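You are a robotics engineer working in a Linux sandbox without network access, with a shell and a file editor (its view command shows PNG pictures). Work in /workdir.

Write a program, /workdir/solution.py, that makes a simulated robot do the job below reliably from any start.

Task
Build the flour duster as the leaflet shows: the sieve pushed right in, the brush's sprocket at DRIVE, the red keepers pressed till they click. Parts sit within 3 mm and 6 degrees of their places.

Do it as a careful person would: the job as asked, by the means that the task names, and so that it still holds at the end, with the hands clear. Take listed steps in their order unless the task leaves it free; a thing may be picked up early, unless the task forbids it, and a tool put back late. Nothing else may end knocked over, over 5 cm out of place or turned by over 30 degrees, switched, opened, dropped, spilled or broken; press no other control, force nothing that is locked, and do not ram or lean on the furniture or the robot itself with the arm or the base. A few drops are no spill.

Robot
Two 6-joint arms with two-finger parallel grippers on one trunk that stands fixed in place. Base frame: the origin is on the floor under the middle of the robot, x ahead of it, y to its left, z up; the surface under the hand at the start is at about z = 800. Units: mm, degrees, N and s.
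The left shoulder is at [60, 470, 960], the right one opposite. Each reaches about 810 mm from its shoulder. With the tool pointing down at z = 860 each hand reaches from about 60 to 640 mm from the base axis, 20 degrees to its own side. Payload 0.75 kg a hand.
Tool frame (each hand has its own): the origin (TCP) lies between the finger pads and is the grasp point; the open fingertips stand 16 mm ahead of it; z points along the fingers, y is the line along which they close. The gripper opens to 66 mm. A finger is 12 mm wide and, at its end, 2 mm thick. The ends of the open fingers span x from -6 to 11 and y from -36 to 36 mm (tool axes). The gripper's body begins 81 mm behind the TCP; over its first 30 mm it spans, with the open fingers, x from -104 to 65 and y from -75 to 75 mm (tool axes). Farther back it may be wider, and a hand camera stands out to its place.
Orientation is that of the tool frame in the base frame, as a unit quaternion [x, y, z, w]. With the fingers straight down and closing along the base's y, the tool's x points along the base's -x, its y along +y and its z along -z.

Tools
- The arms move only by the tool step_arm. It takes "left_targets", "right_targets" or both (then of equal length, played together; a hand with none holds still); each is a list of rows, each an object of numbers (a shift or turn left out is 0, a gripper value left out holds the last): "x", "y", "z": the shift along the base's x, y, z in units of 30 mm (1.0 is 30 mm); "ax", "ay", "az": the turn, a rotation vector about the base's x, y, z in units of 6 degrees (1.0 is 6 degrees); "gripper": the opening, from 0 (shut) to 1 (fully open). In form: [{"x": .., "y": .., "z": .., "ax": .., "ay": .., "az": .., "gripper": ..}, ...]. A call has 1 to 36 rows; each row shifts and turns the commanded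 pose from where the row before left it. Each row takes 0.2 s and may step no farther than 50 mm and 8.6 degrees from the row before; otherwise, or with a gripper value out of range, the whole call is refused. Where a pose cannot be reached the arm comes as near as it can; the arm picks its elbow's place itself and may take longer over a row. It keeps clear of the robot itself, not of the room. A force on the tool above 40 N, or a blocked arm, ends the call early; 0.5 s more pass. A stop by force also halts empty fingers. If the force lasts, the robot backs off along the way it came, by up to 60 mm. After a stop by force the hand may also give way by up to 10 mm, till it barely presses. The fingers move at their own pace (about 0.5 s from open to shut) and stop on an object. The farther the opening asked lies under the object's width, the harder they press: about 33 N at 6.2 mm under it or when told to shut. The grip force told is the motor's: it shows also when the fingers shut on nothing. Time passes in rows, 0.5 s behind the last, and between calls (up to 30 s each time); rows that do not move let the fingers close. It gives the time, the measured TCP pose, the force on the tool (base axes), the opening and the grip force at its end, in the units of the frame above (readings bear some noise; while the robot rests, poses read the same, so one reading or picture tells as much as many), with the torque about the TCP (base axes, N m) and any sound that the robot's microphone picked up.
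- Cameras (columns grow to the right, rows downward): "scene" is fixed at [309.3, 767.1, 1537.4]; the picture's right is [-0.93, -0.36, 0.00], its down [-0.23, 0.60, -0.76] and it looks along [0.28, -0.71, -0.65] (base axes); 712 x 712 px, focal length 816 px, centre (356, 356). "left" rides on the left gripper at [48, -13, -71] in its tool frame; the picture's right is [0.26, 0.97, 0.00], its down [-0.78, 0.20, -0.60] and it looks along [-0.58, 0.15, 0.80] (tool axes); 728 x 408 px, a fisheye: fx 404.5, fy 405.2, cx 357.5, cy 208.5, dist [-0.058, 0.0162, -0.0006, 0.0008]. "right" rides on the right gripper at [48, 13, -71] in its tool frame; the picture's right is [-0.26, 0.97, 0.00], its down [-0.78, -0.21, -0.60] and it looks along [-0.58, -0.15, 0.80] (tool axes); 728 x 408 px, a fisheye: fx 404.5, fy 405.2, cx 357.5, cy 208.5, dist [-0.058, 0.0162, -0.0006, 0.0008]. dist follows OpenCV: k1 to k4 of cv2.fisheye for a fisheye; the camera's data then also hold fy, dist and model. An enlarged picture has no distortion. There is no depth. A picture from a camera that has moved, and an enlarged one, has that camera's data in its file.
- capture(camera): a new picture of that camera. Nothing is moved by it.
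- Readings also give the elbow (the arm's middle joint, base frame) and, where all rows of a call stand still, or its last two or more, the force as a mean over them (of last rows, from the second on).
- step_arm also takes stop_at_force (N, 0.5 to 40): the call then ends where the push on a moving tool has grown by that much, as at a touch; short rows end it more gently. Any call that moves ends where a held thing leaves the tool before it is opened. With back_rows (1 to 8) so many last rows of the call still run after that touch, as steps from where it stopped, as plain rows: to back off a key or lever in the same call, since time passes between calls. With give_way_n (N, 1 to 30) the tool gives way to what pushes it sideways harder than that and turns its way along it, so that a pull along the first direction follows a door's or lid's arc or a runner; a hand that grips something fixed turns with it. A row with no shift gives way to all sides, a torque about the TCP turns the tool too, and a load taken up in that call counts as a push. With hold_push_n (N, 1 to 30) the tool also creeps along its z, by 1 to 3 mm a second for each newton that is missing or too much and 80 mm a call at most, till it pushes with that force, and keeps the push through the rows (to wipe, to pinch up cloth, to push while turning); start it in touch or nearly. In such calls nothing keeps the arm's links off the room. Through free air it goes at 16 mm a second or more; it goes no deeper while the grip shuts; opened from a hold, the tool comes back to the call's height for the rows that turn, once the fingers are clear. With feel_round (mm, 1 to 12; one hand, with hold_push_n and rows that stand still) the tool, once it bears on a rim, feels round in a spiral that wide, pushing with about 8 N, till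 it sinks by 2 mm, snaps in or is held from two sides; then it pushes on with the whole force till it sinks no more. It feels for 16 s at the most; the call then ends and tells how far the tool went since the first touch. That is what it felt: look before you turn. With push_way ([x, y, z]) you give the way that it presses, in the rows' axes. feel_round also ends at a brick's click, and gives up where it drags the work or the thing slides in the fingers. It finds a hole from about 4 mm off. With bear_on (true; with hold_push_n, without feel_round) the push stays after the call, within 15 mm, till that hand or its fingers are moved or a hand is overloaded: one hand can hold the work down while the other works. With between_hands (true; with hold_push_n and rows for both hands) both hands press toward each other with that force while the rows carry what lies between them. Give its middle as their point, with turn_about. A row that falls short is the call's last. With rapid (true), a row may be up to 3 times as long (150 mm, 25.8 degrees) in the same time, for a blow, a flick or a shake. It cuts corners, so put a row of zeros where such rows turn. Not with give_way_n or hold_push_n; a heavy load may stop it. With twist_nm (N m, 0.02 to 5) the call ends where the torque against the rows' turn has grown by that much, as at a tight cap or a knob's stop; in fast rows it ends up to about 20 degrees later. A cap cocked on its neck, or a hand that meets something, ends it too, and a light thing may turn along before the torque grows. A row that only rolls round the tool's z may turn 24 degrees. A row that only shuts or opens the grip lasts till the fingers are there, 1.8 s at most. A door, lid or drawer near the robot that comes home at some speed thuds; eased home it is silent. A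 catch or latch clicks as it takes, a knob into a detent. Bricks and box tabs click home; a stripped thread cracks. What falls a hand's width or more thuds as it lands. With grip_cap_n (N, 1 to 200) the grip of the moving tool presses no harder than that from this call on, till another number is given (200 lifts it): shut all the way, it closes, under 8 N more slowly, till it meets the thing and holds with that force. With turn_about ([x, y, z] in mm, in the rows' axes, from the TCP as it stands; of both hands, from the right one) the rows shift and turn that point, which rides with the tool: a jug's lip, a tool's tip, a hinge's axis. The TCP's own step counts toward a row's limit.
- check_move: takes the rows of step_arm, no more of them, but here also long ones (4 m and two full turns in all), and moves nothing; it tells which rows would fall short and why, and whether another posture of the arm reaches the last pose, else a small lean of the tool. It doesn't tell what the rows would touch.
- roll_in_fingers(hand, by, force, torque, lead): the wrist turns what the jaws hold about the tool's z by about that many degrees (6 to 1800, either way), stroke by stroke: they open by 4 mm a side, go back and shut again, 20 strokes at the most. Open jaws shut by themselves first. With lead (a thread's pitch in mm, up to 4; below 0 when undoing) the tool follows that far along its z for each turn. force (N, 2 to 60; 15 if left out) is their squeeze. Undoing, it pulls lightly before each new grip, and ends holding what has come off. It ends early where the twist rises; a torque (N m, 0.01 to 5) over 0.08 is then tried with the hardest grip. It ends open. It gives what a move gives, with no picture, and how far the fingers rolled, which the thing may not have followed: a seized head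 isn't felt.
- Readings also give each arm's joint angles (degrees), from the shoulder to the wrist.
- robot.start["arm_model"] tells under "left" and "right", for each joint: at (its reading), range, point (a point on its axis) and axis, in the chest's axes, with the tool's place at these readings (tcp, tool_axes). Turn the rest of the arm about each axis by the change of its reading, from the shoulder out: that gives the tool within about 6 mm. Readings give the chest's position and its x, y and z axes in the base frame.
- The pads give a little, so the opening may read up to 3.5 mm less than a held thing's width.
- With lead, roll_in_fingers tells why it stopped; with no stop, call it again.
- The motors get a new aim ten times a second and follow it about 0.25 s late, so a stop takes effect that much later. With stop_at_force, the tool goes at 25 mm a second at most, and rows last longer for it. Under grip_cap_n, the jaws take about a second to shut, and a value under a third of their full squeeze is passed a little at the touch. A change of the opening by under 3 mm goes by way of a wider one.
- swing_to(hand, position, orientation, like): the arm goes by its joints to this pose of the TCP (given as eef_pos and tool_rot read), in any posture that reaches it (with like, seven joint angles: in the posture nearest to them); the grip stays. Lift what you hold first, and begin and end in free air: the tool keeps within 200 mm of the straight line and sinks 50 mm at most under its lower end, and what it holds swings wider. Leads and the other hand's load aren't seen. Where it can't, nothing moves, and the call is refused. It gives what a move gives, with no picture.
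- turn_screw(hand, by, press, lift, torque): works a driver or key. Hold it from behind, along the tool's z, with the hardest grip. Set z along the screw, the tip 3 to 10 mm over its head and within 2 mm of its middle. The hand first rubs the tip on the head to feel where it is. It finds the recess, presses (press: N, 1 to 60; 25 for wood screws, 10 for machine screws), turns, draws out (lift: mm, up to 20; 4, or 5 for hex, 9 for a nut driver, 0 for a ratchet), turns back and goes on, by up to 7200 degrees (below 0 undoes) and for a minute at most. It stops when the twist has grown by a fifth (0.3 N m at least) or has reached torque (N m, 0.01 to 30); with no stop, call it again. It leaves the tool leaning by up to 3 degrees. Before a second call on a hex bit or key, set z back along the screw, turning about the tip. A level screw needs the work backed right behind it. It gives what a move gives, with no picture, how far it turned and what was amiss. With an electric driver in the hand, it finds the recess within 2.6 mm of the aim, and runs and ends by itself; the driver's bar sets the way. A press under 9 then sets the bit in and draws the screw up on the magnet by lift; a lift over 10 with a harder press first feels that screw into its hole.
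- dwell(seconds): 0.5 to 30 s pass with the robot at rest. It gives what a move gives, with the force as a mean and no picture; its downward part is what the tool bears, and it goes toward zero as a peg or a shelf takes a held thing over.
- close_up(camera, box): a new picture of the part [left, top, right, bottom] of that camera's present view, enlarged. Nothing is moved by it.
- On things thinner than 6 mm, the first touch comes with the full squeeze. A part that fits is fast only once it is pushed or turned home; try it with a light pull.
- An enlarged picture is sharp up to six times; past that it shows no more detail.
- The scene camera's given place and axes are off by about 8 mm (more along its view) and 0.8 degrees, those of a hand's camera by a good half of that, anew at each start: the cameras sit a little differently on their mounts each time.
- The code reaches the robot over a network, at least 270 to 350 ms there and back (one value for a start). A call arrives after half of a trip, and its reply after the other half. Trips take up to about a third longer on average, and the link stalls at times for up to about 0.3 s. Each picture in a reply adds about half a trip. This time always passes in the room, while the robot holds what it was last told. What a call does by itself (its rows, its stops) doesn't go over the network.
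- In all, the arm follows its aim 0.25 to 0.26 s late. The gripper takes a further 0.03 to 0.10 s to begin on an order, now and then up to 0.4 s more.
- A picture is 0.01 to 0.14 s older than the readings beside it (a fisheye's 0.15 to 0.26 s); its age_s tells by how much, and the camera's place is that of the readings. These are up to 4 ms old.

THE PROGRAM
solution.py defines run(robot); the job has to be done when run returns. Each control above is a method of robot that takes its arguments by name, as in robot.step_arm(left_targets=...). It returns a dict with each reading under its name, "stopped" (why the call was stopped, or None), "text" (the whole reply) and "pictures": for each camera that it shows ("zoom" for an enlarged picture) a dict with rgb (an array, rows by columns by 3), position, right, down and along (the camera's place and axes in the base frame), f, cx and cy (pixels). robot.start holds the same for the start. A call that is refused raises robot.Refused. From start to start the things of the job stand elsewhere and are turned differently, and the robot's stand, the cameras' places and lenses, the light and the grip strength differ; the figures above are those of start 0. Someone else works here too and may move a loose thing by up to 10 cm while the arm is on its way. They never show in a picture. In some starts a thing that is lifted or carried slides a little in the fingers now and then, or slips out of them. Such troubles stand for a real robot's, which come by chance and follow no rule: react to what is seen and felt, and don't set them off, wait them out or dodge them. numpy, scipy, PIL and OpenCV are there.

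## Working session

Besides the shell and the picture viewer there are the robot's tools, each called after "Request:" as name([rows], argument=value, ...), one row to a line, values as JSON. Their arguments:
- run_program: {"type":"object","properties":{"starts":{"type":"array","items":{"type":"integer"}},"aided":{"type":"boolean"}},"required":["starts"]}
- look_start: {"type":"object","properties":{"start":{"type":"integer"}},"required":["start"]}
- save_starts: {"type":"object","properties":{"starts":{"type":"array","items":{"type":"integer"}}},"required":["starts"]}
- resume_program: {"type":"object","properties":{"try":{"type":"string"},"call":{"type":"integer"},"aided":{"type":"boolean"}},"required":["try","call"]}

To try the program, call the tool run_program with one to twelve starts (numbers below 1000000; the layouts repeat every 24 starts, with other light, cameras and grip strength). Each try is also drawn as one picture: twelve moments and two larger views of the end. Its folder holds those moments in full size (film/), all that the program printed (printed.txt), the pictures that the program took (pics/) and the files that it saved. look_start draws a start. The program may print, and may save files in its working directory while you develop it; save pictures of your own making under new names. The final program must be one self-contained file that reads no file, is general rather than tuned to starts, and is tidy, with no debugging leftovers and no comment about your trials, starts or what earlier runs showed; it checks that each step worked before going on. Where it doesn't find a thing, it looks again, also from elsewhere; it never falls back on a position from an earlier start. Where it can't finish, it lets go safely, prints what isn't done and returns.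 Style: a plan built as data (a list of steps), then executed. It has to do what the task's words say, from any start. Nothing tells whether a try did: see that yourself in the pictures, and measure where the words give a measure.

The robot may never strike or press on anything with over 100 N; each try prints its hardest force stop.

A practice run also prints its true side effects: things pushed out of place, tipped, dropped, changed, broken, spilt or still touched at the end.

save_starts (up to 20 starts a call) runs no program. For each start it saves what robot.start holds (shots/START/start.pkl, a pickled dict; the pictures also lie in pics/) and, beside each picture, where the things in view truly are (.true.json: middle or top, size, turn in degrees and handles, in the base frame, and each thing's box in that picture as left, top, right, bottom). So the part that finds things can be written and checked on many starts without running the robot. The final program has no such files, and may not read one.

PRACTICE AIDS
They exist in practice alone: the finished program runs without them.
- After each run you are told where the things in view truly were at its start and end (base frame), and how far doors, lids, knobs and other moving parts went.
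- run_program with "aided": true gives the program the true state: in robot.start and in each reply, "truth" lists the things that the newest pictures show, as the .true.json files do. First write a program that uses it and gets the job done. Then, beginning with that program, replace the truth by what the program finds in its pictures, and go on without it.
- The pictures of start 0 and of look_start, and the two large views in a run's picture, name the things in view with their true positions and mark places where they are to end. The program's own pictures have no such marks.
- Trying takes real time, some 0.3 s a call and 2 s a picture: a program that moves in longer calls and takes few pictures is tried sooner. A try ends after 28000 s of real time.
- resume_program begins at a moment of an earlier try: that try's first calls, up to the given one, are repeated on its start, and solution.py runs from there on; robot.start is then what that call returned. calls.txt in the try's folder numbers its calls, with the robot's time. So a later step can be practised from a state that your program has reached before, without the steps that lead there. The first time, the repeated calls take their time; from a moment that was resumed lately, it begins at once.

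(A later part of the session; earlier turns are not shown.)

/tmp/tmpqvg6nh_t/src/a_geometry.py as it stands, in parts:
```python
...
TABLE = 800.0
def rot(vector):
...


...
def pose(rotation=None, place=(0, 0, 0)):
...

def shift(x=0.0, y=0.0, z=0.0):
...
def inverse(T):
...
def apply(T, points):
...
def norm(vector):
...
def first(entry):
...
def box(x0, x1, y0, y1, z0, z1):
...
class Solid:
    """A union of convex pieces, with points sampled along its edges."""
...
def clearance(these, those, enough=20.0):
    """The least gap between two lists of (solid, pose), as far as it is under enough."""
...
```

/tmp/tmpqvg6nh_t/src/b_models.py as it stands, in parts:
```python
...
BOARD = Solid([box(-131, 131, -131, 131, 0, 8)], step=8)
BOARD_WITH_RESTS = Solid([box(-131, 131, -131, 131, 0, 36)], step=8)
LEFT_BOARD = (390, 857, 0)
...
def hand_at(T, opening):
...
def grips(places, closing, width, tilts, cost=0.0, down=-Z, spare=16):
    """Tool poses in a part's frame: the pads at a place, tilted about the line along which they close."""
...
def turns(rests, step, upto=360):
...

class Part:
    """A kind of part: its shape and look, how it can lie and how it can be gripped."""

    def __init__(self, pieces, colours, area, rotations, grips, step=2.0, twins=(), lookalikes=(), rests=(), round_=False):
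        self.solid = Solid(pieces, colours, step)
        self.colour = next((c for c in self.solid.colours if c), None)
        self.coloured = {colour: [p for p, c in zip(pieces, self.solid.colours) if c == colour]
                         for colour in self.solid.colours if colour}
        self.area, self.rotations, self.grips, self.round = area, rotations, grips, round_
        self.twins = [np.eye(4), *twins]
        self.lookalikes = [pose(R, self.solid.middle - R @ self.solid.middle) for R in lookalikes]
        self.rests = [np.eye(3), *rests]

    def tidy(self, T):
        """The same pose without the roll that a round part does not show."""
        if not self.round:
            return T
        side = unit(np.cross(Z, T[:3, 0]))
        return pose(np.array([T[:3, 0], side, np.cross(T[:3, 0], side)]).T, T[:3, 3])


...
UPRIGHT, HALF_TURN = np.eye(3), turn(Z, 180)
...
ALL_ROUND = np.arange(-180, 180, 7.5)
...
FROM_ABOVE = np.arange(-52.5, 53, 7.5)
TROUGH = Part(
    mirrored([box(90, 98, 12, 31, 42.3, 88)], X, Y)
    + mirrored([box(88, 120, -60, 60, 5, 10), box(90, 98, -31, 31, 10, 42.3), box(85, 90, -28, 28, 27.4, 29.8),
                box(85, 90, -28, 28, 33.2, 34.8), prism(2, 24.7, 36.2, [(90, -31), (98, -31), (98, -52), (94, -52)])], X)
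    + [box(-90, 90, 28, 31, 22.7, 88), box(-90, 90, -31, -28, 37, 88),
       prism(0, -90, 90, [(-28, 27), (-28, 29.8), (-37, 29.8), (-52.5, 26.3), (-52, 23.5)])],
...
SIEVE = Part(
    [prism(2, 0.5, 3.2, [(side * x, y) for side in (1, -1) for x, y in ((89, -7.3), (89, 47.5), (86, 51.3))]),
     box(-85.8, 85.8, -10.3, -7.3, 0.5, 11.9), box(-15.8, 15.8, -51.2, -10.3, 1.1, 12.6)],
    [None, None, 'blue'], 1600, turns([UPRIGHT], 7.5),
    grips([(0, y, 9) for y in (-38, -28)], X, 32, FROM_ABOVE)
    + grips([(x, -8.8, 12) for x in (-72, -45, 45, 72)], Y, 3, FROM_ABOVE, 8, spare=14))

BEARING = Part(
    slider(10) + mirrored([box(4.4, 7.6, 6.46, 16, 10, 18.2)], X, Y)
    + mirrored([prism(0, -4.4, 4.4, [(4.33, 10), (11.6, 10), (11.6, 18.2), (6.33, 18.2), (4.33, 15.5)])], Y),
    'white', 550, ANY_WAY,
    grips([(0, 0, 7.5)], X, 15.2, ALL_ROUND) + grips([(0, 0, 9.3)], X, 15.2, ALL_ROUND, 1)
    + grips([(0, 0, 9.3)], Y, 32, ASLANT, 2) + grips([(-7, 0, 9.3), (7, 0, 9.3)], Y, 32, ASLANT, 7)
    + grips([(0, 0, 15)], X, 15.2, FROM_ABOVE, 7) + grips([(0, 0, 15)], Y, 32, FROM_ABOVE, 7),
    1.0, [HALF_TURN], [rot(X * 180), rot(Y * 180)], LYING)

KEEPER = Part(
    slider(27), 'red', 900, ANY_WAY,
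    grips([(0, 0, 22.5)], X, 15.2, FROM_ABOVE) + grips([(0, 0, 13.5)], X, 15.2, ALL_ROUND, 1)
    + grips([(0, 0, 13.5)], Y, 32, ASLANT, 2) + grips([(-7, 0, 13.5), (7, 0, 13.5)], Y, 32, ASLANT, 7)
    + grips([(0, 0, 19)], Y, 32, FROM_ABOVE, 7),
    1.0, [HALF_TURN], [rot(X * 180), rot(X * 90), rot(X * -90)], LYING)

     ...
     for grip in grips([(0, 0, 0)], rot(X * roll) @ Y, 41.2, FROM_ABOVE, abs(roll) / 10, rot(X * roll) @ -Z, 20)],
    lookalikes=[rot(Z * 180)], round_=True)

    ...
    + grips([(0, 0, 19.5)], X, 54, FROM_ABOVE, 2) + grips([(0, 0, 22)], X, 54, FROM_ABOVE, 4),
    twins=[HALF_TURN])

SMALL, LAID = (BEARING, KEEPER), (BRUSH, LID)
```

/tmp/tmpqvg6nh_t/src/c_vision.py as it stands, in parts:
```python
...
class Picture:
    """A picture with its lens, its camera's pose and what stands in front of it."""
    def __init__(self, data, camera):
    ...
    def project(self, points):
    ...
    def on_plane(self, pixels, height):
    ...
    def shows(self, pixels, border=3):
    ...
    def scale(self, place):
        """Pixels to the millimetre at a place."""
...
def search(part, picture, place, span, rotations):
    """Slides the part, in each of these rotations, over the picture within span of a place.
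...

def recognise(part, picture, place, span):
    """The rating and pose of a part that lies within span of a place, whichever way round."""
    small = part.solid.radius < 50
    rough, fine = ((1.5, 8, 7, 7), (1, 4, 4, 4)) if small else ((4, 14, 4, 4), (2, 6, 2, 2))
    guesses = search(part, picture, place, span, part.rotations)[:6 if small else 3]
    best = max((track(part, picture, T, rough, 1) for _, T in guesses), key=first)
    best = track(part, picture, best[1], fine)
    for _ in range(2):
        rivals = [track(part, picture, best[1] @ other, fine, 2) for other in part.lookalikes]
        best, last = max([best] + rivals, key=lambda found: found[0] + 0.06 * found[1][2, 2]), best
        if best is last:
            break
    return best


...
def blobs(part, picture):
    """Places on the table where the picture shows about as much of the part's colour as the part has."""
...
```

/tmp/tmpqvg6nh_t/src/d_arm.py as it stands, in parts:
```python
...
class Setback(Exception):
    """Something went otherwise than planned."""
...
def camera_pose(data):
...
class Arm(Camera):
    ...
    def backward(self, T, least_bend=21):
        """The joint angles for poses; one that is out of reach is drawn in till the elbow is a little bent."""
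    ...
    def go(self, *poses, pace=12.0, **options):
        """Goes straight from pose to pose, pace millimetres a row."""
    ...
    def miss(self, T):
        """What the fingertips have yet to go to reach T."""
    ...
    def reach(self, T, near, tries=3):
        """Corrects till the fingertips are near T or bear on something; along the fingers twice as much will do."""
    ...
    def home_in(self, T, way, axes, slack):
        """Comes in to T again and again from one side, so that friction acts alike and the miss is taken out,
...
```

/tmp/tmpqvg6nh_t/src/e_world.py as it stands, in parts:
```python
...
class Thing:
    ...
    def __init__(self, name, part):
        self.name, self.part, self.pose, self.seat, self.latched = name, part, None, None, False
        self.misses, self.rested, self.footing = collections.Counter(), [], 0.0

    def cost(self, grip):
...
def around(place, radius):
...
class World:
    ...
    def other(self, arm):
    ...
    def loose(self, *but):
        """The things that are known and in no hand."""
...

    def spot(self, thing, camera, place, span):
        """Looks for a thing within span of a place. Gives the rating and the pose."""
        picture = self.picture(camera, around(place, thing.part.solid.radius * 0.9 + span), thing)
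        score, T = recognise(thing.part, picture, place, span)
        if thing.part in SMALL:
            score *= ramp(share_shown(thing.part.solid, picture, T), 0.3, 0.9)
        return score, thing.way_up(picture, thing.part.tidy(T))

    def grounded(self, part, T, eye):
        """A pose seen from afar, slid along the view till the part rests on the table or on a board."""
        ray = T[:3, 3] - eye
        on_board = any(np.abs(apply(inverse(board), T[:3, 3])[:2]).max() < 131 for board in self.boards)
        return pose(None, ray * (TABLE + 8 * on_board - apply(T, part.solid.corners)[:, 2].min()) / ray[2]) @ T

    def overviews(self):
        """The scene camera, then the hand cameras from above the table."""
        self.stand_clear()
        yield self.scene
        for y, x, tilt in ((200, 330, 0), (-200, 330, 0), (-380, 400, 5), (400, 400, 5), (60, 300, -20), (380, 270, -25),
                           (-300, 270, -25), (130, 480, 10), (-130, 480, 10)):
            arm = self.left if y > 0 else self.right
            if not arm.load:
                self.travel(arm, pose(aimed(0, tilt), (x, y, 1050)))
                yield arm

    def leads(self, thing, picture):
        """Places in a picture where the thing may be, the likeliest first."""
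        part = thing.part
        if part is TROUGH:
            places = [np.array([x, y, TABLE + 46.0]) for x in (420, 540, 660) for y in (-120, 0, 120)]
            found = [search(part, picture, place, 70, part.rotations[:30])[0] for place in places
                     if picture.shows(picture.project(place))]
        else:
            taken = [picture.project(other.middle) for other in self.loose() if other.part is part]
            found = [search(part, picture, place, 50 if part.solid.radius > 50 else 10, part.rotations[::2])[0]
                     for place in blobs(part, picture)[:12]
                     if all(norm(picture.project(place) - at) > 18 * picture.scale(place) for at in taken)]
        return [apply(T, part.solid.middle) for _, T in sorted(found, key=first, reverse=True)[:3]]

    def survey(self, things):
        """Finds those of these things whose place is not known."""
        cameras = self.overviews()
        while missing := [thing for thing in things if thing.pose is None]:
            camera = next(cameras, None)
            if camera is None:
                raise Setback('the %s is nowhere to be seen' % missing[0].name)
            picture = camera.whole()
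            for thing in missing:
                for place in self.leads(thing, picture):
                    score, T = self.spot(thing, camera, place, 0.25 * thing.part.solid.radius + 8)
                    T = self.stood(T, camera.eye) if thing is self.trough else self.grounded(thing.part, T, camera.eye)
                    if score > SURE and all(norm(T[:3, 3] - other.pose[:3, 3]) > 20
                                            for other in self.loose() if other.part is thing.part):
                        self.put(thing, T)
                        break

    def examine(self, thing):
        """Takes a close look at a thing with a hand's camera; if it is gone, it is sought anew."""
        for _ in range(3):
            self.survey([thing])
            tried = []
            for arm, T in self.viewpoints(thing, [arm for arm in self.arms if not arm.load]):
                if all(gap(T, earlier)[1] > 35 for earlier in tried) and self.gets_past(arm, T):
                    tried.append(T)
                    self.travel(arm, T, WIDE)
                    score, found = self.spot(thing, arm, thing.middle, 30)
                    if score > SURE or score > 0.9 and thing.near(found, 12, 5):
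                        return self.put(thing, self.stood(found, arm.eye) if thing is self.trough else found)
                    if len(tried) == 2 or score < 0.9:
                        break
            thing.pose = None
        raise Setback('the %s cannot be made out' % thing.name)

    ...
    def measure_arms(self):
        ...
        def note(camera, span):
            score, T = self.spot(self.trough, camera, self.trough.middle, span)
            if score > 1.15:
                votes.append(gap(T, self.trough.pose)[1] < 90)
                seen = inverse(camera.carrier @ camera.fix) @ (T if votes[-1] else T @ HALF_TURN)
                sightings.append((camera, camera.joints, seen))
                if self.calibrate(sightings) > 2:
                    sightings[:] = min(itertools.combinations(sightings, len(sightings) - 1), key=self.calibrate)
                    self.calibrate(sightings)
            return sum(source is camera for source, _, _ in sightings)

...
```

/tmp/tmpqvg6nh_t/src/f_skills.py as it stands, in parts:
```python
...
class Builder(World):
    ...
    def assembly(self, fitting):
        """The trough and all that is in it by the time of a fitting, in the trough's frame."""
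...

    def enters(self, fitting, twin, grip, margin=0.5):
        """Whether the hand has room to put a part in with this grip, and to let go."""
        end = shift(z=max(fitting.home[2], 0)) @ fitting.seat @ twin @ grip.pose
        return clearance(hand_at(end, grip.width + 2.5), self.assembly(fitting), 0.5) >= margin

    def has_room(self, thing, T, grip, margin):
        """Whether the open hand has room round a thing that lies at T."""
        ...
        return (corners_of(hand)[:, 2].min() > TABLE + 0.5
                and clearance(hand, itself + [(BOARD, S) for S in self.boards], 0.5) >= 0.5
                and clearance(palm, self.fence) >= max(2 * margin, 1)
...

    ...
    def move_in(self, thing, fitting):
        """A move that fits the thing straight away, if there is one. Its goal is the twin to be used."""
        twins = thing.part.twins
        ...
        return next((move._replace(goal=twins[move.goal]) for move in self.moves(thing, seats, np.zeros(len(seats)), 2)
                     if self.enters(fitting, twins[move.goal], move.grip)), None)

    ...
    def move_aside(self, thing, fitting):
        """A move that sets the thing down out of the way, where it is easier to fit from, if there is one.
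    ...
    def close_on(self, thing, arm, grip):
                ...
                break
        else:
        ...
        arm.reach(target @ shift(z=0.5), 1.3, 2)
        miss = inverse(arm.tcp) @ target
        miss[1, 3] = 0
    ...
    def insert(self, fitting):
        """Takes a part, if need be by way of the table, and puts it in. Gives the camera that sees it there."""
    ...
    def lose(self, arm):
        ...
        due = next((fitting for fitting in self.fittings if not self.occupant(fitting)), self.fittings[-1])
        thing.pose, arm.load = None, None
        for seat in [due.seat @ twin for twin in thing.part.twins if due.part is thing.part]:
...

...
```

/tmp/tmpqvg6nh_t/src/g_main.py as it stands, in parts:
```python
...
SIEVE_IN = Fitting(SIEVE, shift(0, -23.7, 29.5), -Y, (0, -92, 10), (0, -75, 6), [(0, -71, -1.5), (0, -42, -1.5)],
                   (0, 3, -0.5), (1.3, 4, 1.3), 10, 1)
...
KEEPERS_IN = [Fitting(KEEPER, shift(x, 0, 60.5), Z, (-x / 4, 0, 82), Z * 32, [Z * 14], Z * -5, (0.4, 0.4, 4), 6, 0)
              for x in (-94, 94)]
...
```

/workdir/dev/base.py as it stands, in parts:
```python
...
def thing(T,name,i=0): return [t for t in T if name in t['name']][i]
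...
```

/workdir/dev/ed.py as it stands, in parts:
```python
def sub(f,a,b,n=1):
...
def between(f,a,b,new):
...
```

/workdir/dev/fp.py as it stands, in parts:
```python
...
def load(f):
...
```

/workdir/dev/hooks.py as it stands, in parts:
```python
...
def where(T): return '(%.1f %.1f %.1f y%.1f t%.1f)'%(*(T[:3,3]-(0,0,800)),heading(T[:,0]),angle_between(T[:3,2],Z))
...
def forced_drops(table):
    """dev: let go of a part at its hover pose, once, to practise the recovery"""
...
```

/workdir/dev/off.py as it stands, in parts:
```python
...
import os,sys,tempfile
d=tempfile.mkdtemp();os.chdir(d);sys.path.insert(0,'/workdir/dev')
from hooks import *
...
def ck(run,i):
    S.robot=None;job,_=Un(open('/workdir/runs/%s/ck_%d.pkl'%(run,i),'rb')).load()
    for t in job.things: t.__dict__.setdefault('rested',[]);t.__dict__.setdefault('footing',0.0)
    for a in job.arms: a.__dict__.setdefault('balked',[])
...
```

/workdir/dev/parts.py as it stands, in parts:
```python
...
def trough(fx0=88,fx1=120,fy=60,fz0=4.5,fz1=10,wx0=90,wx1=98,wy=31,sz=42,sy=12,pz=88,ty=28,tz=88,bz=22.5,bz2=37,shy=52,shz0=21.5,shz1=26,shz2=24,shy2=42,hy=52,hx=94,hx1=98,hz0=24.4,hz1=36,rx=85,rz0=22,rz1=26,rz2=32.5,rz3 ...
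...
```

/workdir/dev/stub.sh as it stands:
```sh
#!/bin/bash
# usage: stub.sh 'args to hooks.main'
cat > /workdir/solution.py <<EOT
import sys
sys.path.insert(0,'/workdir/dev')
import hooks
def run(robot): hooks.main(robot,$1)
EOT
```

```bash
cd /workdir; cat > /tmp/e.py <<'E'
import sys;sys.path.insert(0,'/workdir/dev')
from ed import *
M,V,W,K,G='src/b_models.py','src/c_vision.py','src/e_world.py','src/f_skills.py','src/g_main.py'
sub(M,'''BOARD_WITH_RESTS =''','''ROOMY_BOARD = Solid([box(-137, 137, -137, 137, 0, 8)], step=8)
BOARD_WITH_RESTS =''')
sub(M,'''    def __init__(self, pieces, colours, area, rotations, grips, step=2.0, twins=(), lookalikes=(), rests=(), round_=False):
''','''    def __init__(self, pieces, colours, area, rotations, grips, step=2.0, twins=(), lookalikes=(), rests=(), round_=False,
                 tumbled=()):
''')
sub(M,'''        self.area, self.rotations, self.grips, self.round = area, rotations, grips, round_
''','''        self.area, self.rotations, self.tumbled, self.grips, self.round = area, rotations, tumbled, grips, round_
''')
sub(M,'''class Part:
''','''def leanings(rolls, upto=360):
    """The rotations in which a long part may come to lie on or against other things."""
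    return turns([rot(Y * pitch) @ rot(X * roll) for pitch in (0, -18, 18, -36, 36) for roll in rolls], 10, upto)


class Part:
''')
sub(M,'''Y, 3, FROM_ABOVE, 8, spare=14))''','''Y, 3, FROM_ABOVE, 8, spare=14),
    tumbled=leanings(range(0, 360, 20)))''')
sub(M,'''lookalikes=[rot(Z * 180)], round_=True)''','''lookalikes=[rot(Z * 180)], round_=True, tumbled=leanings([0]))''')
sub(M,'''    twins=[HALF_TURN])
''','''    twins=[HALF_TURN], tumbled=leanings(range(0, 181, 20)))
''')
sub(M,'''def leanings(rolls, upto=360):''','''def leanings(rolls):''')
sub(M,'''for roll in rolls], 10, upto)''','''for roll in rolls], 10)''')
sub(M,'''grips([(0, 0, 15)], Y, 32, FROM_ABOVE, 7),
''','''grips([(0, 0, 15)], Y, 32, FROM_ABOVE, 7)
    + grips([(0, -10, 9.1), (0, 10, 9.1)], Z, 18.2, ALL_ROUND, 6, X),
''')
sub(M,'''grips([(0, 0, 19)], Y, 32, FROM_ABOVE, 7),
''','''grips([(0, 0, 19)], Y, 32, FROM_ABOVE, 7) + grips([(0, 0, 13.5)], Z, 27, ALL_ROUND, 4, X),
''')
between(V,'def recognise(','    best = max((track','''def recognise(part, picture, guess, span):
    """The rating and pose of a part that lies within span of a guessed pose, whichever way round."""
    small = part.solid.radius < 50
    rough, fine = ((1.5, 8, 7, 7), (1, 4, 4, 4)) if small else ((4, 14, 4, 4), (2, 6, 2, 2))
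    leaning = [rot(step) @ guess[:3, :3] for step in itertools.product((-8, 0, 8), repeat=3)
               if part.tumbled and guess[2, 2] < 0.985]
    guesses = search(part, picture, apply(guess, part.solid.middle), span, part.rotations + leaning)[:6 if small else 3]
''')
sub(W,'''        self.misses, self.rested, self.footing = collections.Counter(), [], 0.0
''','''        self.misses, self.rested, self.footing, self.strayed = collections.Counter(), [], 0.0, False
''')
between(W,'    def spot(','        if thing.part in SMALL:','''    def spot(self, thing, camera, guess, span):
        """Looks for a thing within span of a guessed pose. Gives the rating and the pose."""
        solid = thing.part.solid
        picture = self.picture(camera, around(apply(guess, solid.middle), solid.radius * 0.9 + span), thing)
        score, T = recognise(thing.part, picture, guess, span)
''')
between(W,'    def grounded(','    def overviews','''    def grounded(self, thing, T, eye):
        """A pose seen from afar, slid along the view till the part rests on the table or on a board,
        unless it has clearly come to lie on something higher."""
        ray = T[:3, 3] - eye
        on_board = any(np.abs(apply(inverse(board), T[:3, 3])[:2]).max() < 131 for board in self.boards)
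        above = apply(T, thing.part.solid.corners)[:, 2].min() - TABLE - 8 * on_board
        return T if above > 25 and thing.strayed and thing.part.tumbled else pose(None, ray * -above / ray[2]) @ T

''')
between(W,'    def leads(','    def survey','''    def leads(self, thing, picture):
        """Poses in which a picture may show the thing, the likeliest first."""
        part = thing.part
        if part is TROUGH:
            places = [np.array([x, y, TABLE + 46.0]) for x in (420, 540, 660) for y in (-120, 0, 120)]
            found = [search(part, picture, place, 70, part.rotations[:30])[0] for place in places
                     if picture.shows(picture.project(place))]
        else:
            taken = [picture.project(other.middle) for other in self.loose() if other.part is part]
            places = [place for place in blobs(part, picture)[:12]
                      if all(norm(picture.project(place) - at) > 18 * picture.scale(place) for at in taken)]
            found = [search(part, picture, place, 50 if part.tumbled else 10, part.rotations[::2])[0] for place in places]
            if thing.strayed and part.tumbled:
                found += [search(part, picture, picture.on_plane(picture.project(place), TABLE + height), 50, part.tumbled)[0]
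                          for place in places[:3] for height in (20, 55, 95)]
        return [T for _, T in sorted(found, key=first, reverse=True)[:3]]

''')
sub(W,'''                for place in self.leads(thing, picture):
                    score, T = self.spot(thing, camera, place,''','''                for guess in self.leads(thing, picture):
                    score, T = self.spot(thing, camera, guess,''')
sub(W,'self.grounded(thing.part, T,','self.grounded(thing, T,')
sub(W,'self.spot(thing, arm, thing.middle, 30)','self.spot(thing, arm, thing.pose, 30)')
sub(W,'''            thing.pose = None
        raise Setback('the %s cannot''','''            thing.pose, thing.strayed = None, True
        raise Setback('the %s cannot''')
sub(W,'self.spot(self.trough, camera, self.trough.middle, span)','self.spot(self.trough, camera, self.trough.pose, span)')
sub(K,'thing.pose, arm.load = None, None','thing.pose, thing.strayed, arm.load = None, True, None')
sub(K,'''    def enters(self, fitting, twin, grip, margin=0.5):
        """Whether the hand has room to put a part in with this grip, and to let go."""
        end = shift(z=max(fitting.home[2], 0)) @ fitting.seat @ twin @ grip.pose
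        return clearance(hand_at(end, grip.width + 2.5), self.assembly(fitting), 0.5) >= margin
''','''    def enters(self, fitting, twin, grip, margin=None):
        """Whether the hand has room to put a part in with this grip, and to let go."""
        if margin is None:
            margin = 2 if fitting.part is BEARING else 0.5
        end = shift(z=max(fitting.home[2], 0)) @ fitting.seat @ twin @ grip.pose
        return clearance(hand_at(end, grip.width + 2.5), self.assembly(fitting), max(margin, 0.5)) >= margin
''')
sub(K,'''if self.enters(fitting, twins[move.goal], move.grip)), None)''','''if self.enters(fitting, twins[move.goal], move.grip, 0.5 if move.arm.load else None)), None)''')
sub(K,'''clearance(hand, itself + [(BOARD, S) for S in self.boards], 0.5) >= 0.5''','''clearance(hand, itself + [(ROOMY_BOARD if margin > 1 else BOARD, S) for S in self.boards], 0.5) >= 0.5''')
between(K,'''        for _ in range(3):
            if grip.opening - grip.width < 8:''','''        miss = inverse(arm.tcp) @ target''','''        room = (grip.opening - grip.width) / 2

        def arrived(within):
            ahead, aside, short = arm.miss(target) @ target[:3, :3]
            return abs(aside) < room + 2 and (np.hypot(ahead, short) < within if thing.part in SMALL else short < 9)

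        for attempt in range(3):
            if room < 4 or attempt:
                arm.home_in(before, target[:3, 2], target[:3, :3], (3, 0.7, 6))
            else:
                arm.go(before)
                arm.reach(before, 2)
            arm.go(target, pace=7, pressing=True)
            if arrived(10):
                arm.push = np.zeros(6)
                arm.reach(target @ shift(z=0.5), 1.3, 2)
                if arrived(3.5 + attempt / 2):
                    break
            arm.go(before)
        else:
            thing.misses[grip.width] += 1
            arm.balked.append(arm.backward(target) - arm.offsets)
            arm.go(before @ shift(z=-15))
            raise Setback('the fingers do not get round the %s' % thing.name)
''')
E
python /tmp/e.py; sed -i "s/t.__dict__.setdefault('footing',0.0)/t.__dict__.setdefault('footing',0.0);t.__dict__.setdefault('strayed',False)/" dev/off.py
cat > dev/t58.py <<'E'
from off import *
import json
job=ck('048_start125',10);thing=[t for t in job.things if t.part is KEEPER and t.seat is None][0]
import fp
p,items=fp.load('/workdir/runs/048_start125/fits/247_spot_keeper.pkl');thing.pose=items[0][1]
print([where(b) for b in job.boards])
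m=job.move_aside(thing,KEEPERS_IN[1]);print(m.arm.name,m.grip[1:],m.arm.backward(thing.pose@m.grip.pose),where(m.goal))
p,items=fp.load('/workdir/runs/048_start125/fits/264_spot_keeper.pkl');thing.pose=items[0][1]
m=job.move_aside(thing,KEEPERS_IN[1]);print(m.arm.name,m.grip[1:],m.arm.backward(thing.pose@m.grip.pose),where(m.goal))
job=ck('048_start102',5);thing=job.things[2];thing.pose=None;thing.strayed=True
def pic(name):
    d=json.load(open('/workdir/runs/048_start102/pics/%s.json'%name));d['rgb']=cv2.imread('/workdir/runs/048_start102/pics/%s.png'%name)[:,:,::-1]
    return Picture(d,camera_pose(d))
for name in ('094_scene','096_left','102_right','110_left','114_left'):
    p=pic(name);t=time.time();L=job.leads(thing,p);print(name,'%.1fs'%(time.time()-t))
    for T in L:
        s,U=recognise(SIEVE,p,T,30);print('   ',where(T),'%.2f'%s,where(U),apply(U,(0,0,7)))
        if s>1.5: best=U
thing.pose=best
m=job.move_in(thing,SIEVE_IN) or job.move_aside(thing,SIEVE_IN);print(m.arm.name,m.grip[1:],m.arm.backward(thing.pose@m.grip.pose),where(m.goal))
E
cd dev; python t58.py
```

```text
['(630.5 272.6 0.0 y3.0 t0.0)', '(616.1 -379.7 0.0 y1.5 t0.0)']
left (32, 48, 7) [ -23.55   59.21   46.19  -31.41   49.22 -123.53] (300.0 441.5 7.6 y90.0 t90.0)
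left (27, 43, 4) [-31.62  58.71  51.81   6.08  24.66  -7.8 ] (287.0 381.5 7.6 y15.0 t90.0)
094_scene 0.0s
096_left 21.7s
    (413.9 129.2 16.8 y-140.0 t61.6) 1.57 (405.4 128.5 45.0 y-140.7 t58.9) [402.01 133.5  848.63]
    (401.3 134.2 51.8 y-140.0 t61.6) 1.56 (405.4 128.5 45.0 y-140.7 t58.9) [402.   133.51 848.66]
    (412.2 127.1 13.5 y-120.0 t0.0) 1.08 (401.9 126.2 28.9 y-135.8 t4.3) [401.45 126.01 835.87]
102_right 0.0s
110_left 11.1s
    (400.5 127.1 51.8 y-140.0 t61.6) 1.30 (402.3 126.4 50.2 y-140.5 t60.3) [398.9  131.44 853.65]
    (416.5 139.8 16.8 y-140.0 t61.6) 1.31 (402.5 126.5 49.8 y-140.4 t60.2) [399.05 131.54 853.3 ]
    (364.0 114.2 93.9 y-150.0 t80.5) 1.00 (367.4 112.1 82.5 y-140.4 t84.0) [362.73 117.26 883.22]
114_left 0.0s
left (32, 48, 0.0) [-39.41  22.14 110.35 -24.02  30.35  28.71] (334.9 385.0 -0.5 y-90.0 t0.0)
```

```bash
cd /workdir; cat >> dev/hooks.py <<'E'
def drill(table):
    start=int(os.getcwd().split('start')[-1])
    return dict(quiet=True,tries=5,begin=forced_drops(table),upto={'sieve':6,'bearing':7,'brush':9,'keeper':10}.get(table.get(start,[0])[0],99))
E
dev/stub.sh "**hooks.drill({100:('sieve',(-40,45,75)),101:('sieve',(20,100,75)),103:('sieve',(70,70,90)),104:('sieve',(0,125,80)),106:('brush',(0,45,20)),108:('brush',(55,12,10)),109:('brush',(-30,-40,15)),110:('lid',(30,-38,10)),111:('lid',(70,25,10)),113:('lid',(-20,45,20))})"
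```

```text
(no output)
```

Request:
run_program(starts=[100,101,103,104,106,108,109,110,111,113,125], aided=true)

```text
start 100: the program ran to its end; ended at 376 s after 178 calls; force stops 0; side effects: none; picture: runs/049_start100/film.png
truly, at the start (base frame, mm): flour duster trough middle [655.0, -67.0, 844.0], turned -104.0 degrees; sieve drawer middle [742.0, 265.0, 824.0], turned -90.0 degrees; shaft bearing middle [567.0, 353.0, 816.0], turned -171.0 degrees; shaft bearing middle [502.0, 199.0, 816.0], turned -65.0 degrees; brush roller middle [511.0, -418.0, 833.0], turned -82.0 degrees; duster lid middle [507.0, -138.0, 816.0], turned -87.0 degrees; bearing keeper middle [428.0, 134.0, 813.0], turned -180.0 degrees; bearing keeper middle [575.0, 161.0, 821.0], turned -171.0 degrees
truly, at the end (base frame, mm): flour duster trough middle [401.0, 23.0, 844.0], turned -144.0 degrees; sieve drawer middle [387.0, 42.0, 837.0], turned -144.0 degrees; shaft bearing middle [578.0, 383.0, 814.0], turned 177.0 degrees; shaft bearing middle [484.0, 223.0, 808.0], turned -38.0 degrees; brush roller middle [511.0, -418.0, 833.0], turned -82.0 degrees; duster lid middle [371.0, -313.0, 816.0], turned -90.0 degrees; bearing keeper middle [434.0, 215.0, 813.0], turned -118.0 degrees; bearing keeper middle [568.0, 184.0, 821.0], turned -176.0 degrees; green parts board middle [638.0, 237.0, 808.0], turned -95.0 degrees
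truly, parts that move: dial turns from 0 (shut) to 355 (open) degrees: 0 at the start, 0 to 0 on the way, 0 at the end

start 101: the program ran to its end; ended at 293 s after 134 calls; force stops 0; side effects: none; picture: runs/049_start101/film.png
truly, at the start (base frame, mm): flour duster trough middle [523.0, -130.0, 844.0], turned 9.0 degrees; sieve drawer middle [721.0, 310.0, 824.0], turned 91.0 degrees; shaft bearing middle [630.0, 380.0, 817.0], turned -23.0 degrees; shaft bearing middle [626.0, 52.0, 809.0], turned 102.0 degrees; brush roller middle [551.0, -383.0, 833.0], turned -89.0 degrees; duster lid middle [708.0, -438.0, 824.0], turned -116.0 degrees; bearing keeper middle [551.0, 257.0, 821.0], turned -148.0 degrees; bearing keeper middle [651.0, 123.0, 808.0], turned 29.0 degrees; tool box lid middle [570.0, 835.0, 975.0], turned to -0.0 degrees (shut 0.0, open 100.0); steel tool box middle [575.0, 844.0, 885.0], turned -90.0 degrees
truly, at the end (base frame, mm): flour duster trough middle [403.0, 26.0, 844.0], turned -141.0 degrees; sieve drawer middle [333.0, 97.0, 824.0], turned -142.0 degrees; shaft bearing middle [630.0, 379.0, 817.0], turned -23.0 degrees; shaft bearing middle [626.0, 52.0, 809.0], turned 102.0 degrees; brush roller middle [551.0, -383.0, 833.0], turned -89.0 degrees; duster lid middle [708.0, -438.0, 824.0], turned -116.0 degrees; bearing keeper middle [551.0, 257.0, 821.0], turned -148.0 degrees; bearing keeper middle [651.0, 123.0, 808.0], turned 115.0 degrees
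truly, parts that move: tool box lid turns from 0 (shut) to 100 (open) degrees: -0 at the start, -0 to -0 on the way, -0 at the end; dial turns from 0 (shut) to 355 (open) degrees: 0 at the start, 0 to 0 on the way, 0 at the end

start 103: the program ran to its end; ended at 477 s after 212 calls; force stops 0; side effects: none; picture: runs/049_start103/film.png
truly, at the start (base frame, mm): flour duster trough middle [430.0, -90.0, 844.0], turned 4.0 degrees; sieve drawer middle [743.0, 261.0, 824.0], turned 20.0 degrees; shaft bearing middle [550.0, 178.0, 817.0], turned -12.0 degrees; shaft bearing middle [459.0, 25.0, 809.0], turned 128.0 degrees; brush roller middle [566.0, -364.0, 833.0], turned -90.0 degrees; duster lid middle [437.0, -285.0, 816.0], turned 96.0 degrees; bearing keeper middle [396.0, 135.0, 813.0], turned -32.0 degrees; bearing keeper middle [452.0, 201.0, 813.0], turned -8.0 degrees; green parts board middle [640.0, 220.0, 808.0], turned -90.0 degrees; green fittings board middle [640.0, -360.0, 818.0], turned -90.0 degrees
truly, at the end (base frame, mm): flour duster trough middle [384.0, 20.0, 844.0], turned -141.0 degrees; sieve drawer middle [369.0, 37.0, 837.0], turned -141.0 degrees; shaft bearing middle [550.0, 178.0, 817.0], turned -12.0 degrees; shaft bearing middle [445.0, 283.0, 809.0], turned 74.0 degrees; brush roller middle [566.0, -364.0, 833.0], turned -90.0 degrees; duster lid middle [437.0, -285.0, 816.0], turned 96.0 degrees; bearing keeper middle [407.0, 248.0, 813.0], turned 60.0 degrees; bearing keeper middle [441.0, 165.0, 813.0], turned 34.0 degrees; green parts board middle [640.0, 220.0, 808.0], turned -90.0 degrees
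truly, parts that move: dial turns from 0 (shut) to 355 (open) degrees: 0 at the start, 0 to 0 on the way, 0 at the end

start 104: the program ran to its end; ended at 308 s after 146 calls; force stops 0; side effects: none; picture: runs/049_start104/film.png
truly, at the start (base frame, mm): flour duster trough middle [604.0, 33.0, 844.0], turned -126.0 degrees; sieve drawer middle [716.0, 361.0, 824.0], turned 16.0 degrees; shaft bearing middle [582.0, 319.0, 817.0], turned 124.0 degrees; shaft bearing middle [569.0, 216.0, 817.0], turned 56.0 degrees; brush roller middle [512.0, -326.0, 833.0], turned -76.0 degrees; duster lid middle [646.0, -377.0, 824.0], turned -97.0 degrees; bearing keeper middle [559.0, 458.0, 821.0], turned -102.0 degrees; bearing keeper middle [533.0, 347.0, 821.0], turned 18.0 degrees; green parts board middle [610.0, 334.0, 808.0], turned -87.0 degrees; green fittings board middle [584.0, -304.0, 818.0], turned -76.0 degrees
truly, at the end (base frame, mm): flour duster trough middle [402.0, 23.0, 844.0], turned -147.0 degrees; sieve drawer middle [389.0, 44.0, 837.0], turned -147.0 degrees; shaft bearing middle [582.0, 319.0, 817.0], turned 124.0 degrees; shaft bearing middle [569.0, 216.0, 817.0], turned 56.0 degrees; brush roller middle [512.0, -326.0, 833.0], turned -76.0 degrees; duster lid middle [646.0, -377.0, 824.0], turned -97.0 degrees; bearing keeper middle [559.0, 458.0, 821.0], turned -102.0 degrees; bearing keeper middle [533.0, 347.0, 821.0], turned 18.0 degrees; green parts board middle [610.0, 334.0, 808.0], turned -87.0 degrees; green fittings board middle [584.0, -304.0, 818.0], turned -76.0 degrees
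truly, parts that move: dial turns from 0 (shut) to 355 (open) degrees: 0 at the start, 0 to 0 on the way, 0 at the end

start 106: the program ran to its end; ended at 482 s after 230 calls; force stops 0; side effects: none; picture: runs/049_start106/film.png
truly, at the start (base frame, mm): flour duster trough middle [403.0, 59.0, 844.0], turned 33.0 degrees; sieve drawer middle [441.0, 306.0, 812.0], turned -17.0 degrees; shaft bearing middle [567.0, 21.0, 809.0], turned 175.0 degrees; shaft bearing middle [582.0, 86.0, 809.0], turned 177.0 degrees; brush roller middle [515.0, -231.0, 833.0], turned -82.0 degrees; duster lid middle [650.0, -242.0, 824.0], turned 140.0 degrees; bearing keeper middle [593.0, 343.0, 821.0], turned 96.0 degrees; bearing keeper middle [607.0, 168.0, 813.0], turned 119.0 degrees; green fittings board middle [588.0, -217.0, 818.0], turned -82.0 degrees
truly, at the end (base frame, mm): flour duster trough middle [375.0, 52.0, 844.0], turned -145.0 degrees; sieve drawer middle [362.0, 72.0, 837.0], turned -145.0 degrees; shaft bearing middle [298.0, -2.0, 851.0], turned -145.0 degrees; shaft bearing middle [452.0, 107.0, 851.0], turned 35.0 degrees; brush roller middle [373.0, 51.0, 856.0], turned -145.0 degrees; duster lid middle [651.0, -242.0, 824.0], turned 140.0 degrees; bearing keeper middle [593.0, 343.0, 821.0], turned 96.0 degrees; bearing keeper middle [607.0, 168.0, 813.0], turned 119.0 degrees; green fittings board middle [589.0, -216.0, 818.0], turned -82.0 degrees
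truly, parts that move: dial turns from 0 (shut) to 355 (open) degrees: 0 at the start, 0 to 0 on the way, 0 at the end

start 108: the program ran to its end; ended at 738 s after 396 calls; force stops 0; side effects: none; picture: runs/049_start108/film.png
truly, at the start (base frame, mm): flour duster trough middle [653.0, 58.0, 844.0], turned -2.0 degrees; sieve drawer middle [687.0, 201.0, 815.0], turned 177.0 degrees; shaft bearing middle [587.0, 335.0, 817.0], turned 166.0 degrees; shaft bearing middle [629.0, 415.0, 817.0], turned -128.0 degrees; brush roller middle [531.0, -283.0, 833.0], turned -100.0 degrees; duster lid middle [660.0, -300.0, 824.0], turned -100.0 degrees; bearing keeper middle [605.0, 377.0, 821.0], turned -95.0 degrees; bearing keeper middle [460.0, 158.0, 813.0], turned 30.0 degrees; green parts board middle [640.0, 320.0, 808.0], turned -90.0 degrees; green fittings board middle [605.0, -291.0, 818.0], turned -100.0 degrees
truly, at the end (base frame, mm): flour duster trough middle [420.0, -126.0, 844.0], turned -146.0 degrees; sieve drawer middle [406.0, -106.0, 837.0], turned -146.0 degrees; shaft bearing middle [342.0, -179.0, 851.0], turned -146.0 degrees; shaft bearing middle [498.0, -73.0, 851.0], turned -146.0 degrees; brush roller middle [409.0, -133.0, 860.0], turned -146.0 degrees; duster lid middle [660.0, -300.0, 824.0], turned -100.0 degrees; bearing keeper middle [605.0, 377.0, 821.0], turned -95.0 degrees; bearing keeper middle [442.0, 245.0, 813.0], turned 60.0 degrees
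truly, parts that move: dial turns from 0 (shut) to 355 (open) degrees: 0 at the start, 0 to 0 on the way, 0 at the end

start 109: the program ran to its end; ended at 642 s after 319 calls; force stops 0; side effects: none; picture: runs/049_start109/film.png
truly, at the start (base frame, mm): flour duster trough middle [666.0, 27.0, 844.0], turned -81.0 degrees; sieve drawer middle [708.0, 380.0, 824.0], turned 96.0 degrees; shaft bearing middle [484.0, 145.0, 809.0], turned -90.0 degrees; shaft bearing middle [486.0, 76.0, 809.0], turned 60.0 degrees; brush roller middle [536.0, -263.0, 833.0], turned -89.0 degrees; duster lid middle [663.0, -313.0, 824.0], turned -83.0 degrees; bearing keeper middle [449.0, 418.0, 813.0], turned -151.0 degrees; bearing keeper middle [540.0, 300.0, 821.0], turned -33.0 degrees; green fittings board middle [610.0, -257.0, 818.0], turned -89.0 degrees
truly, at the end (base frame, mm): flour duster trough middle [370.0, 37.0, 844.0], turned -147.0 degrees; sieve drawer middle [357.0, 58.0, 837.0], turned -148.0 degrees; shaft bearing middle [291.0, -14.0, 851.0], turned -147.0 degrees; shaft bearing middle [449.0, 88.0, 851.0], turned 33.0 degrees; brush roller middle [370.0, 37.0, 859.0], turned -148.0 degrees; duster lid middle [662.0, -313.0, 824.0], turned -83.0 degrees; bearing keeper middle [449.0, 418.0, 813.0], turned -151.0 degrees; bearing keeper middle [540.0, 300.0, 821.0], turned -33.0 degrees
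truly, parts that move: dial turns from 0 (shut) to 355 (open) degrees: 0 at the start, 0 to 0 on the way, 0 at the end

start 110: the program ran to its end; ended at 693 s after 301 calls; force stops 0; side effects: none; picture: runs/049_start110/film.png
truly, at the start (base frame, mm): flour duster trough middle [624.0, 22.0, 844.0], turned -173.0 degrees; sieve drawer middle [635.0, 287.0, 820.0], turned 81.0 degrees; shaft bearing middle [530.0, 317.0, 817.0], turned -112.0 degrees; shaft bearing middle [408.0, 104.0, 809.0], turned -141.0 degrees; brush roller middle [526.0, -308.0, 833.0], turned -64.0 degrees; duster lid middle [618.0, -219.0, 824.0], turned 122.0 degrees; bearing keeper middle [529.0, 437.0, 821.0], turned -64.0 degrees; bearing keeper middle [469.0, 393.0, 813.0], turned -101.0 degrees; green parts board middle [640.0, 320.0, 808.0], turned -90.0 degrees; green fittings board middle [591.0, -272.0, 818.0], turned -64.0 degrees
truly, at the end (base frame, mm): flour duster trough middle [389.0, 47.0, 844.0], turned -146.0 degrees; sieve drawer middle [376.0, 66.0, 837.0], turned -146.0 degrees; shaft bearing middle [467.0, 99.0, 851.0], turned -146.0 degrees; shaft bearing middle [311.0, -6.0, 851.0], turned -146.0 degrees; brush roller middle [386.0, 44.0, 856.0], turned -146.0 degrees; duster lid middle [325.0, 77.0, 873.0], turned -145.0 degrees; bearing keeper middle [467.0, 100.0, 874.0], turned -146.0 degrees; bearing keeper middle [311.0, -6.0, 874.0], turned -145.0 degrees
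truly, parts that move: dial turns from 0 (shut) to 355 (open) degrees: 0 at the start, 0 to 0 on the way, 0 at the end

start 111: the program ran to its end; ended at 713 s after 341 calls; force stops 0; side effects: none; picture: runs/049_start111/film.png
truly, at the start (base frame, mm): flour duster trough middle [668.0, -67.0, 844.0], turned -84.0 degrees; sieve drawer middle [711.0, 220.0, 824.0], turned -90.0 degrees; shaft bearing middle [630.0, 333.0, 817.0], turned -87.0 degrees; shaft bearing middle [556.0, -145.0, 809.0], turned 38.0 degrees; brush roller middle [511.0, -376.0, 833.0], turned -87.0 degrees; duster lid middle [601.0, -419.0, 824.0], turned 90.0 degrees; bearing keeper middle [410.0, 86.0, 813.0], turned 34.0 degrees; bearing keeper middle [482.0, 123.0, 808.0], turned -115.0 degrees; green parts board middle [640.0, 220.0, 808.0], turned -90.0 degrees
truly, at the end (base frame, mm): flour duster trough middle [373.0, 23.0, 844.0], turned -145.0 degrees; sieve drawer middle [359.0, 42.0, 837.0], turned -145.0 degrees; shaft bearing middle [450.0, 77.0, 851.0], turned -145.0 degrees; brush roller middle [370.0, 21.0, 856.0], turned -145.0 degrees; duster lid middle [486.0, -157.0, 817.0], turned 41.0 degrees; bearing keeper middle [296.0, -31.0, 874.0], turned 35.0 degrees; bearing keeper middle [450.0, 77.0, 874.0], turned -145.0 degrees
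truly, parts that move: dial turns from 0 (shut) to 355 (open) degrees: 0 at the start, 0 to 0 on the way, 0 at the end

start 113: the program ran to its end; ended at 658 s after 307 calls; force stops 0; side effects: none; picture: runs/049_start113/film.png
truly, at the start (base frame, mm): flour duster trough middle [571.0, -53.0, 844.0], turned 157.0 degrees; sieve drawer middle [635.0, 381.0, 815.0], turned 81.0 degrees; shaft bearing middle [514.0, 251.0, 817.0], turned 112.0 degrees; shaft bearing middle [589.0, 92.0, 809.0], turned -59.0 degrees; brush roller middle [561.0, -346.0, 833.0], turned -89.0 degrees; duster lid middle [666.0, -438.0, 824.0], turned -91.0 degrees; bearing keeper middle [445.0, 373.0, 813.0], turned -10.0 degrees; bearing keeper middle [527.0, 296.0, 821.0], turned -32.0 degrees; green parts board middle [640.0, 270.0, 808.0], turned -90.0 degrees; green fittings board middle [636.0, -340.0, 818.0], turned -89.0 degrees
truly, at the end (base frame, mm): flour duster trough middle [385.0, 49.0, 844.0], turned -147.0 degrees; sieve drawer middle [373.0, 70.0, 837.0], turned -147.0 degrees; shaft bearing middle [465.0, 100.0, 851.0], turned 33.0 degrees; shaft bearing middle [307.0, -2.0, 851.0], turned -147.0 degrees; brush roller middle [382.0, 46.0, 856.0], turned -147.0 degrees; duster lid middle [385.0, 48.0, 896.0], turned 33.0 degrees; bearing keeper middle [464.0, 100.0, 874.0], turned 33.0 degrees; bearing keeper middle [307.0, -2.0, 874.0], turned -147.0 degrees
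truly, parts that move: dial turns from 0 (shut) to 355 (open) degrees: 0 at the start, 0 to 0 on the way, 0 at the end

start 125: the program ran to its end; ended at 682 s after 316 calls; force stops 0; side effects: none; picture: runs/049_start125/film.png
truly, at the start (base frame, mm): flour duster trough middle [523.0, -130.0, 844.0], turned 9.0 degrees; sieve drawer middle [721.0, 310.0, 824.0], turned 91.0 degrees; shaft bearing middle [630.0, 380.0, 817.0], turned -23.0 degrees; shaft bearing middle [626.0, 52.0, 809.0], turned 102.0 degrees; brush roller middle [551.0, -383.0, 833.0], turned -89.0 degrees; duster lid middle [708.0, -438.0, 824.0], turned -116.0 degrees; bearing keeper middle [551.0, 257.0, 821.0], turned -148.0 degrees; bearing keeper middle [651.0, 123.0, 808.0], turned 29.0 degrees; tool box lid middle [570.0, 835.0, 975.0], turned to -0.0 degrees (shut 0.0, open 100.0); steel tool box middle [575.0, 844.0, 885.0], turned -90.0 degrees; dial middle [540.0, 500.0, 848.0], turned to 0.0 degrees (shut 0.0, open 355.0); kitchen timer middle [540.0, 500.0, 817.0], turned -90.0 degrees
truly, at the end (base frame, mm): flour duster trough middle [388.0, 45.0, 844.0], turned -142.0 degrees; sieve drawer middle [373.0, 64.0, 837.0], turned -142.0 degrees; shaft bearing middle [462.0, 104.0, 851.0], turned -142.0 degrees; shaft bearing middle [314.0, -13.0, 851.0], turned 38.0 degrees; brush roller middle [386.0, 43.0, 856.0], turned -142.0 degrees; duster lid middle [389.0, 45.0, 896.0], turned -142.0 degrees; bearing keeper middle [462.0, 104.0, 874.0], turned -142.0 degrees; bearing keeper middle [314.0, -13.0, 874.0], turned -142.0 degrees
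truly, parts that move: tool box lid turns from 0 (shut) to 100 (open) degrees: -0 at the start, -0 to -0 on the way, -0 at the end; dial turns from 0 (shut) to 355 (open) degrees: 0 at the start, 0 to 0 on the way, 0 at the end
```

```bash
cd /workdir; for r in runs/049_*; do echo $r; grep -E "CLINGING|PRINT|Error|FORCED|PRESS AGAIN|step 14" $r/trace.txt | cut -c1-130 | uniq -f2 | head -10; done
```

```text
runs/049_start100
[128 268s] FORCED DROP ('sieve', (-40, 45, 75))
[133 279s] PRINT push the sieve in: forced drop
runs/049_start101
[114 247s] FORCED DROP ('sieve', (20, 100, 75))
[119 257s] PRINT push the sieve in: forced drop
runs/049_start103
[119 273s] PRINT push the sieve in: the left arm did not get there: stopped in row 7 (left hand): the held thing left the tool; th
[135 311s] PRINT push the sieve in: the left arm did not get there: stopped in row 8 (left hand): the held thing left the tool; th
[153 353s] FORCED DROP ('sieve', (70, 70, 90))
[158 364s] PRINT push the sieve in: forced drop
[179 414s] PRINT push the sieve in: the sieve has shifted in the fingers
runs/049_start104
[39 91s] PRINT bring the trough within reach: the trough is not where it was
[96 202s] FORCED DROP ('sieve', (0, 125, 80))
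[101 213s] PRINT push the sieve in: forced drop
runs/049_start106
[192 395s] FORCED DROP ('brush', (0, 45, 20))
[197 405s] PRINT lay the brush in: forced drop
runs/049_start108
[163 341s] FORCED DROP ('brush', (55, 12, 10))
[168 350s] PRINT lay the brush in: forced drop
[248 496s] PRINT lay the brush in: the brush is nowhere to be seen
[300 572s] PRINT lay the brush in: the brush cannot be made out
[393 730s] PRINT lay the brush in: the brush is nowhere to be seen
[395 733s] PRINT Not done: lay the brush in
runs/049_start109
[196 393s] PRINT lay the brush in: the right arm did not get there: stopped in row 10 (right hand): the held thing left the tool; 
[220 444s] FORCED DROP ('brush', (-30, -40, 15))
[225 455s] PRINT lay the brush in: forced drop
[240 498s] PRINT lay the brush in: the brush does not sit in its place
[271 556s] PRINT lay the brush in: there is no way to put the brush aside
[316 635s] PRINT lay the brush in: the brush is not where it was
[318 638s] PRINT Not done: lay the brush in
runs/049_start110
[57 125s] PRINT bring the trough within reach: the trough is not where it was
[249 523s] FORCED DROP ('lid', (30, -38, 10))
[254 533s] PRINT put the lid on: forced drop
[266 548s] PRINT put the lid on: the lid cannot be made out
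[301 693s] PRINT Not done: put the lid on
runs/049_start111
[135 275s] PRINT push the sieve in: the sieve has shifted in the fingers
[305 639s] FORCED DROP ('lid', (70, 25, 10))
[310 649s] PRINT put the lid on: forced drop
[320 677s] PRINT put the lid on: no hand can take the lid
[340 710s] PRINT Not done: put the lid on
runs/049_start113
[268 565s] FORCED DROP ('lid', (-20, 45, 20))
[273 575s] PRINT put the lid on: forced drop
[307 657s] == step 14 end
runs/049_start125
[316 682s] == step 14 end
```

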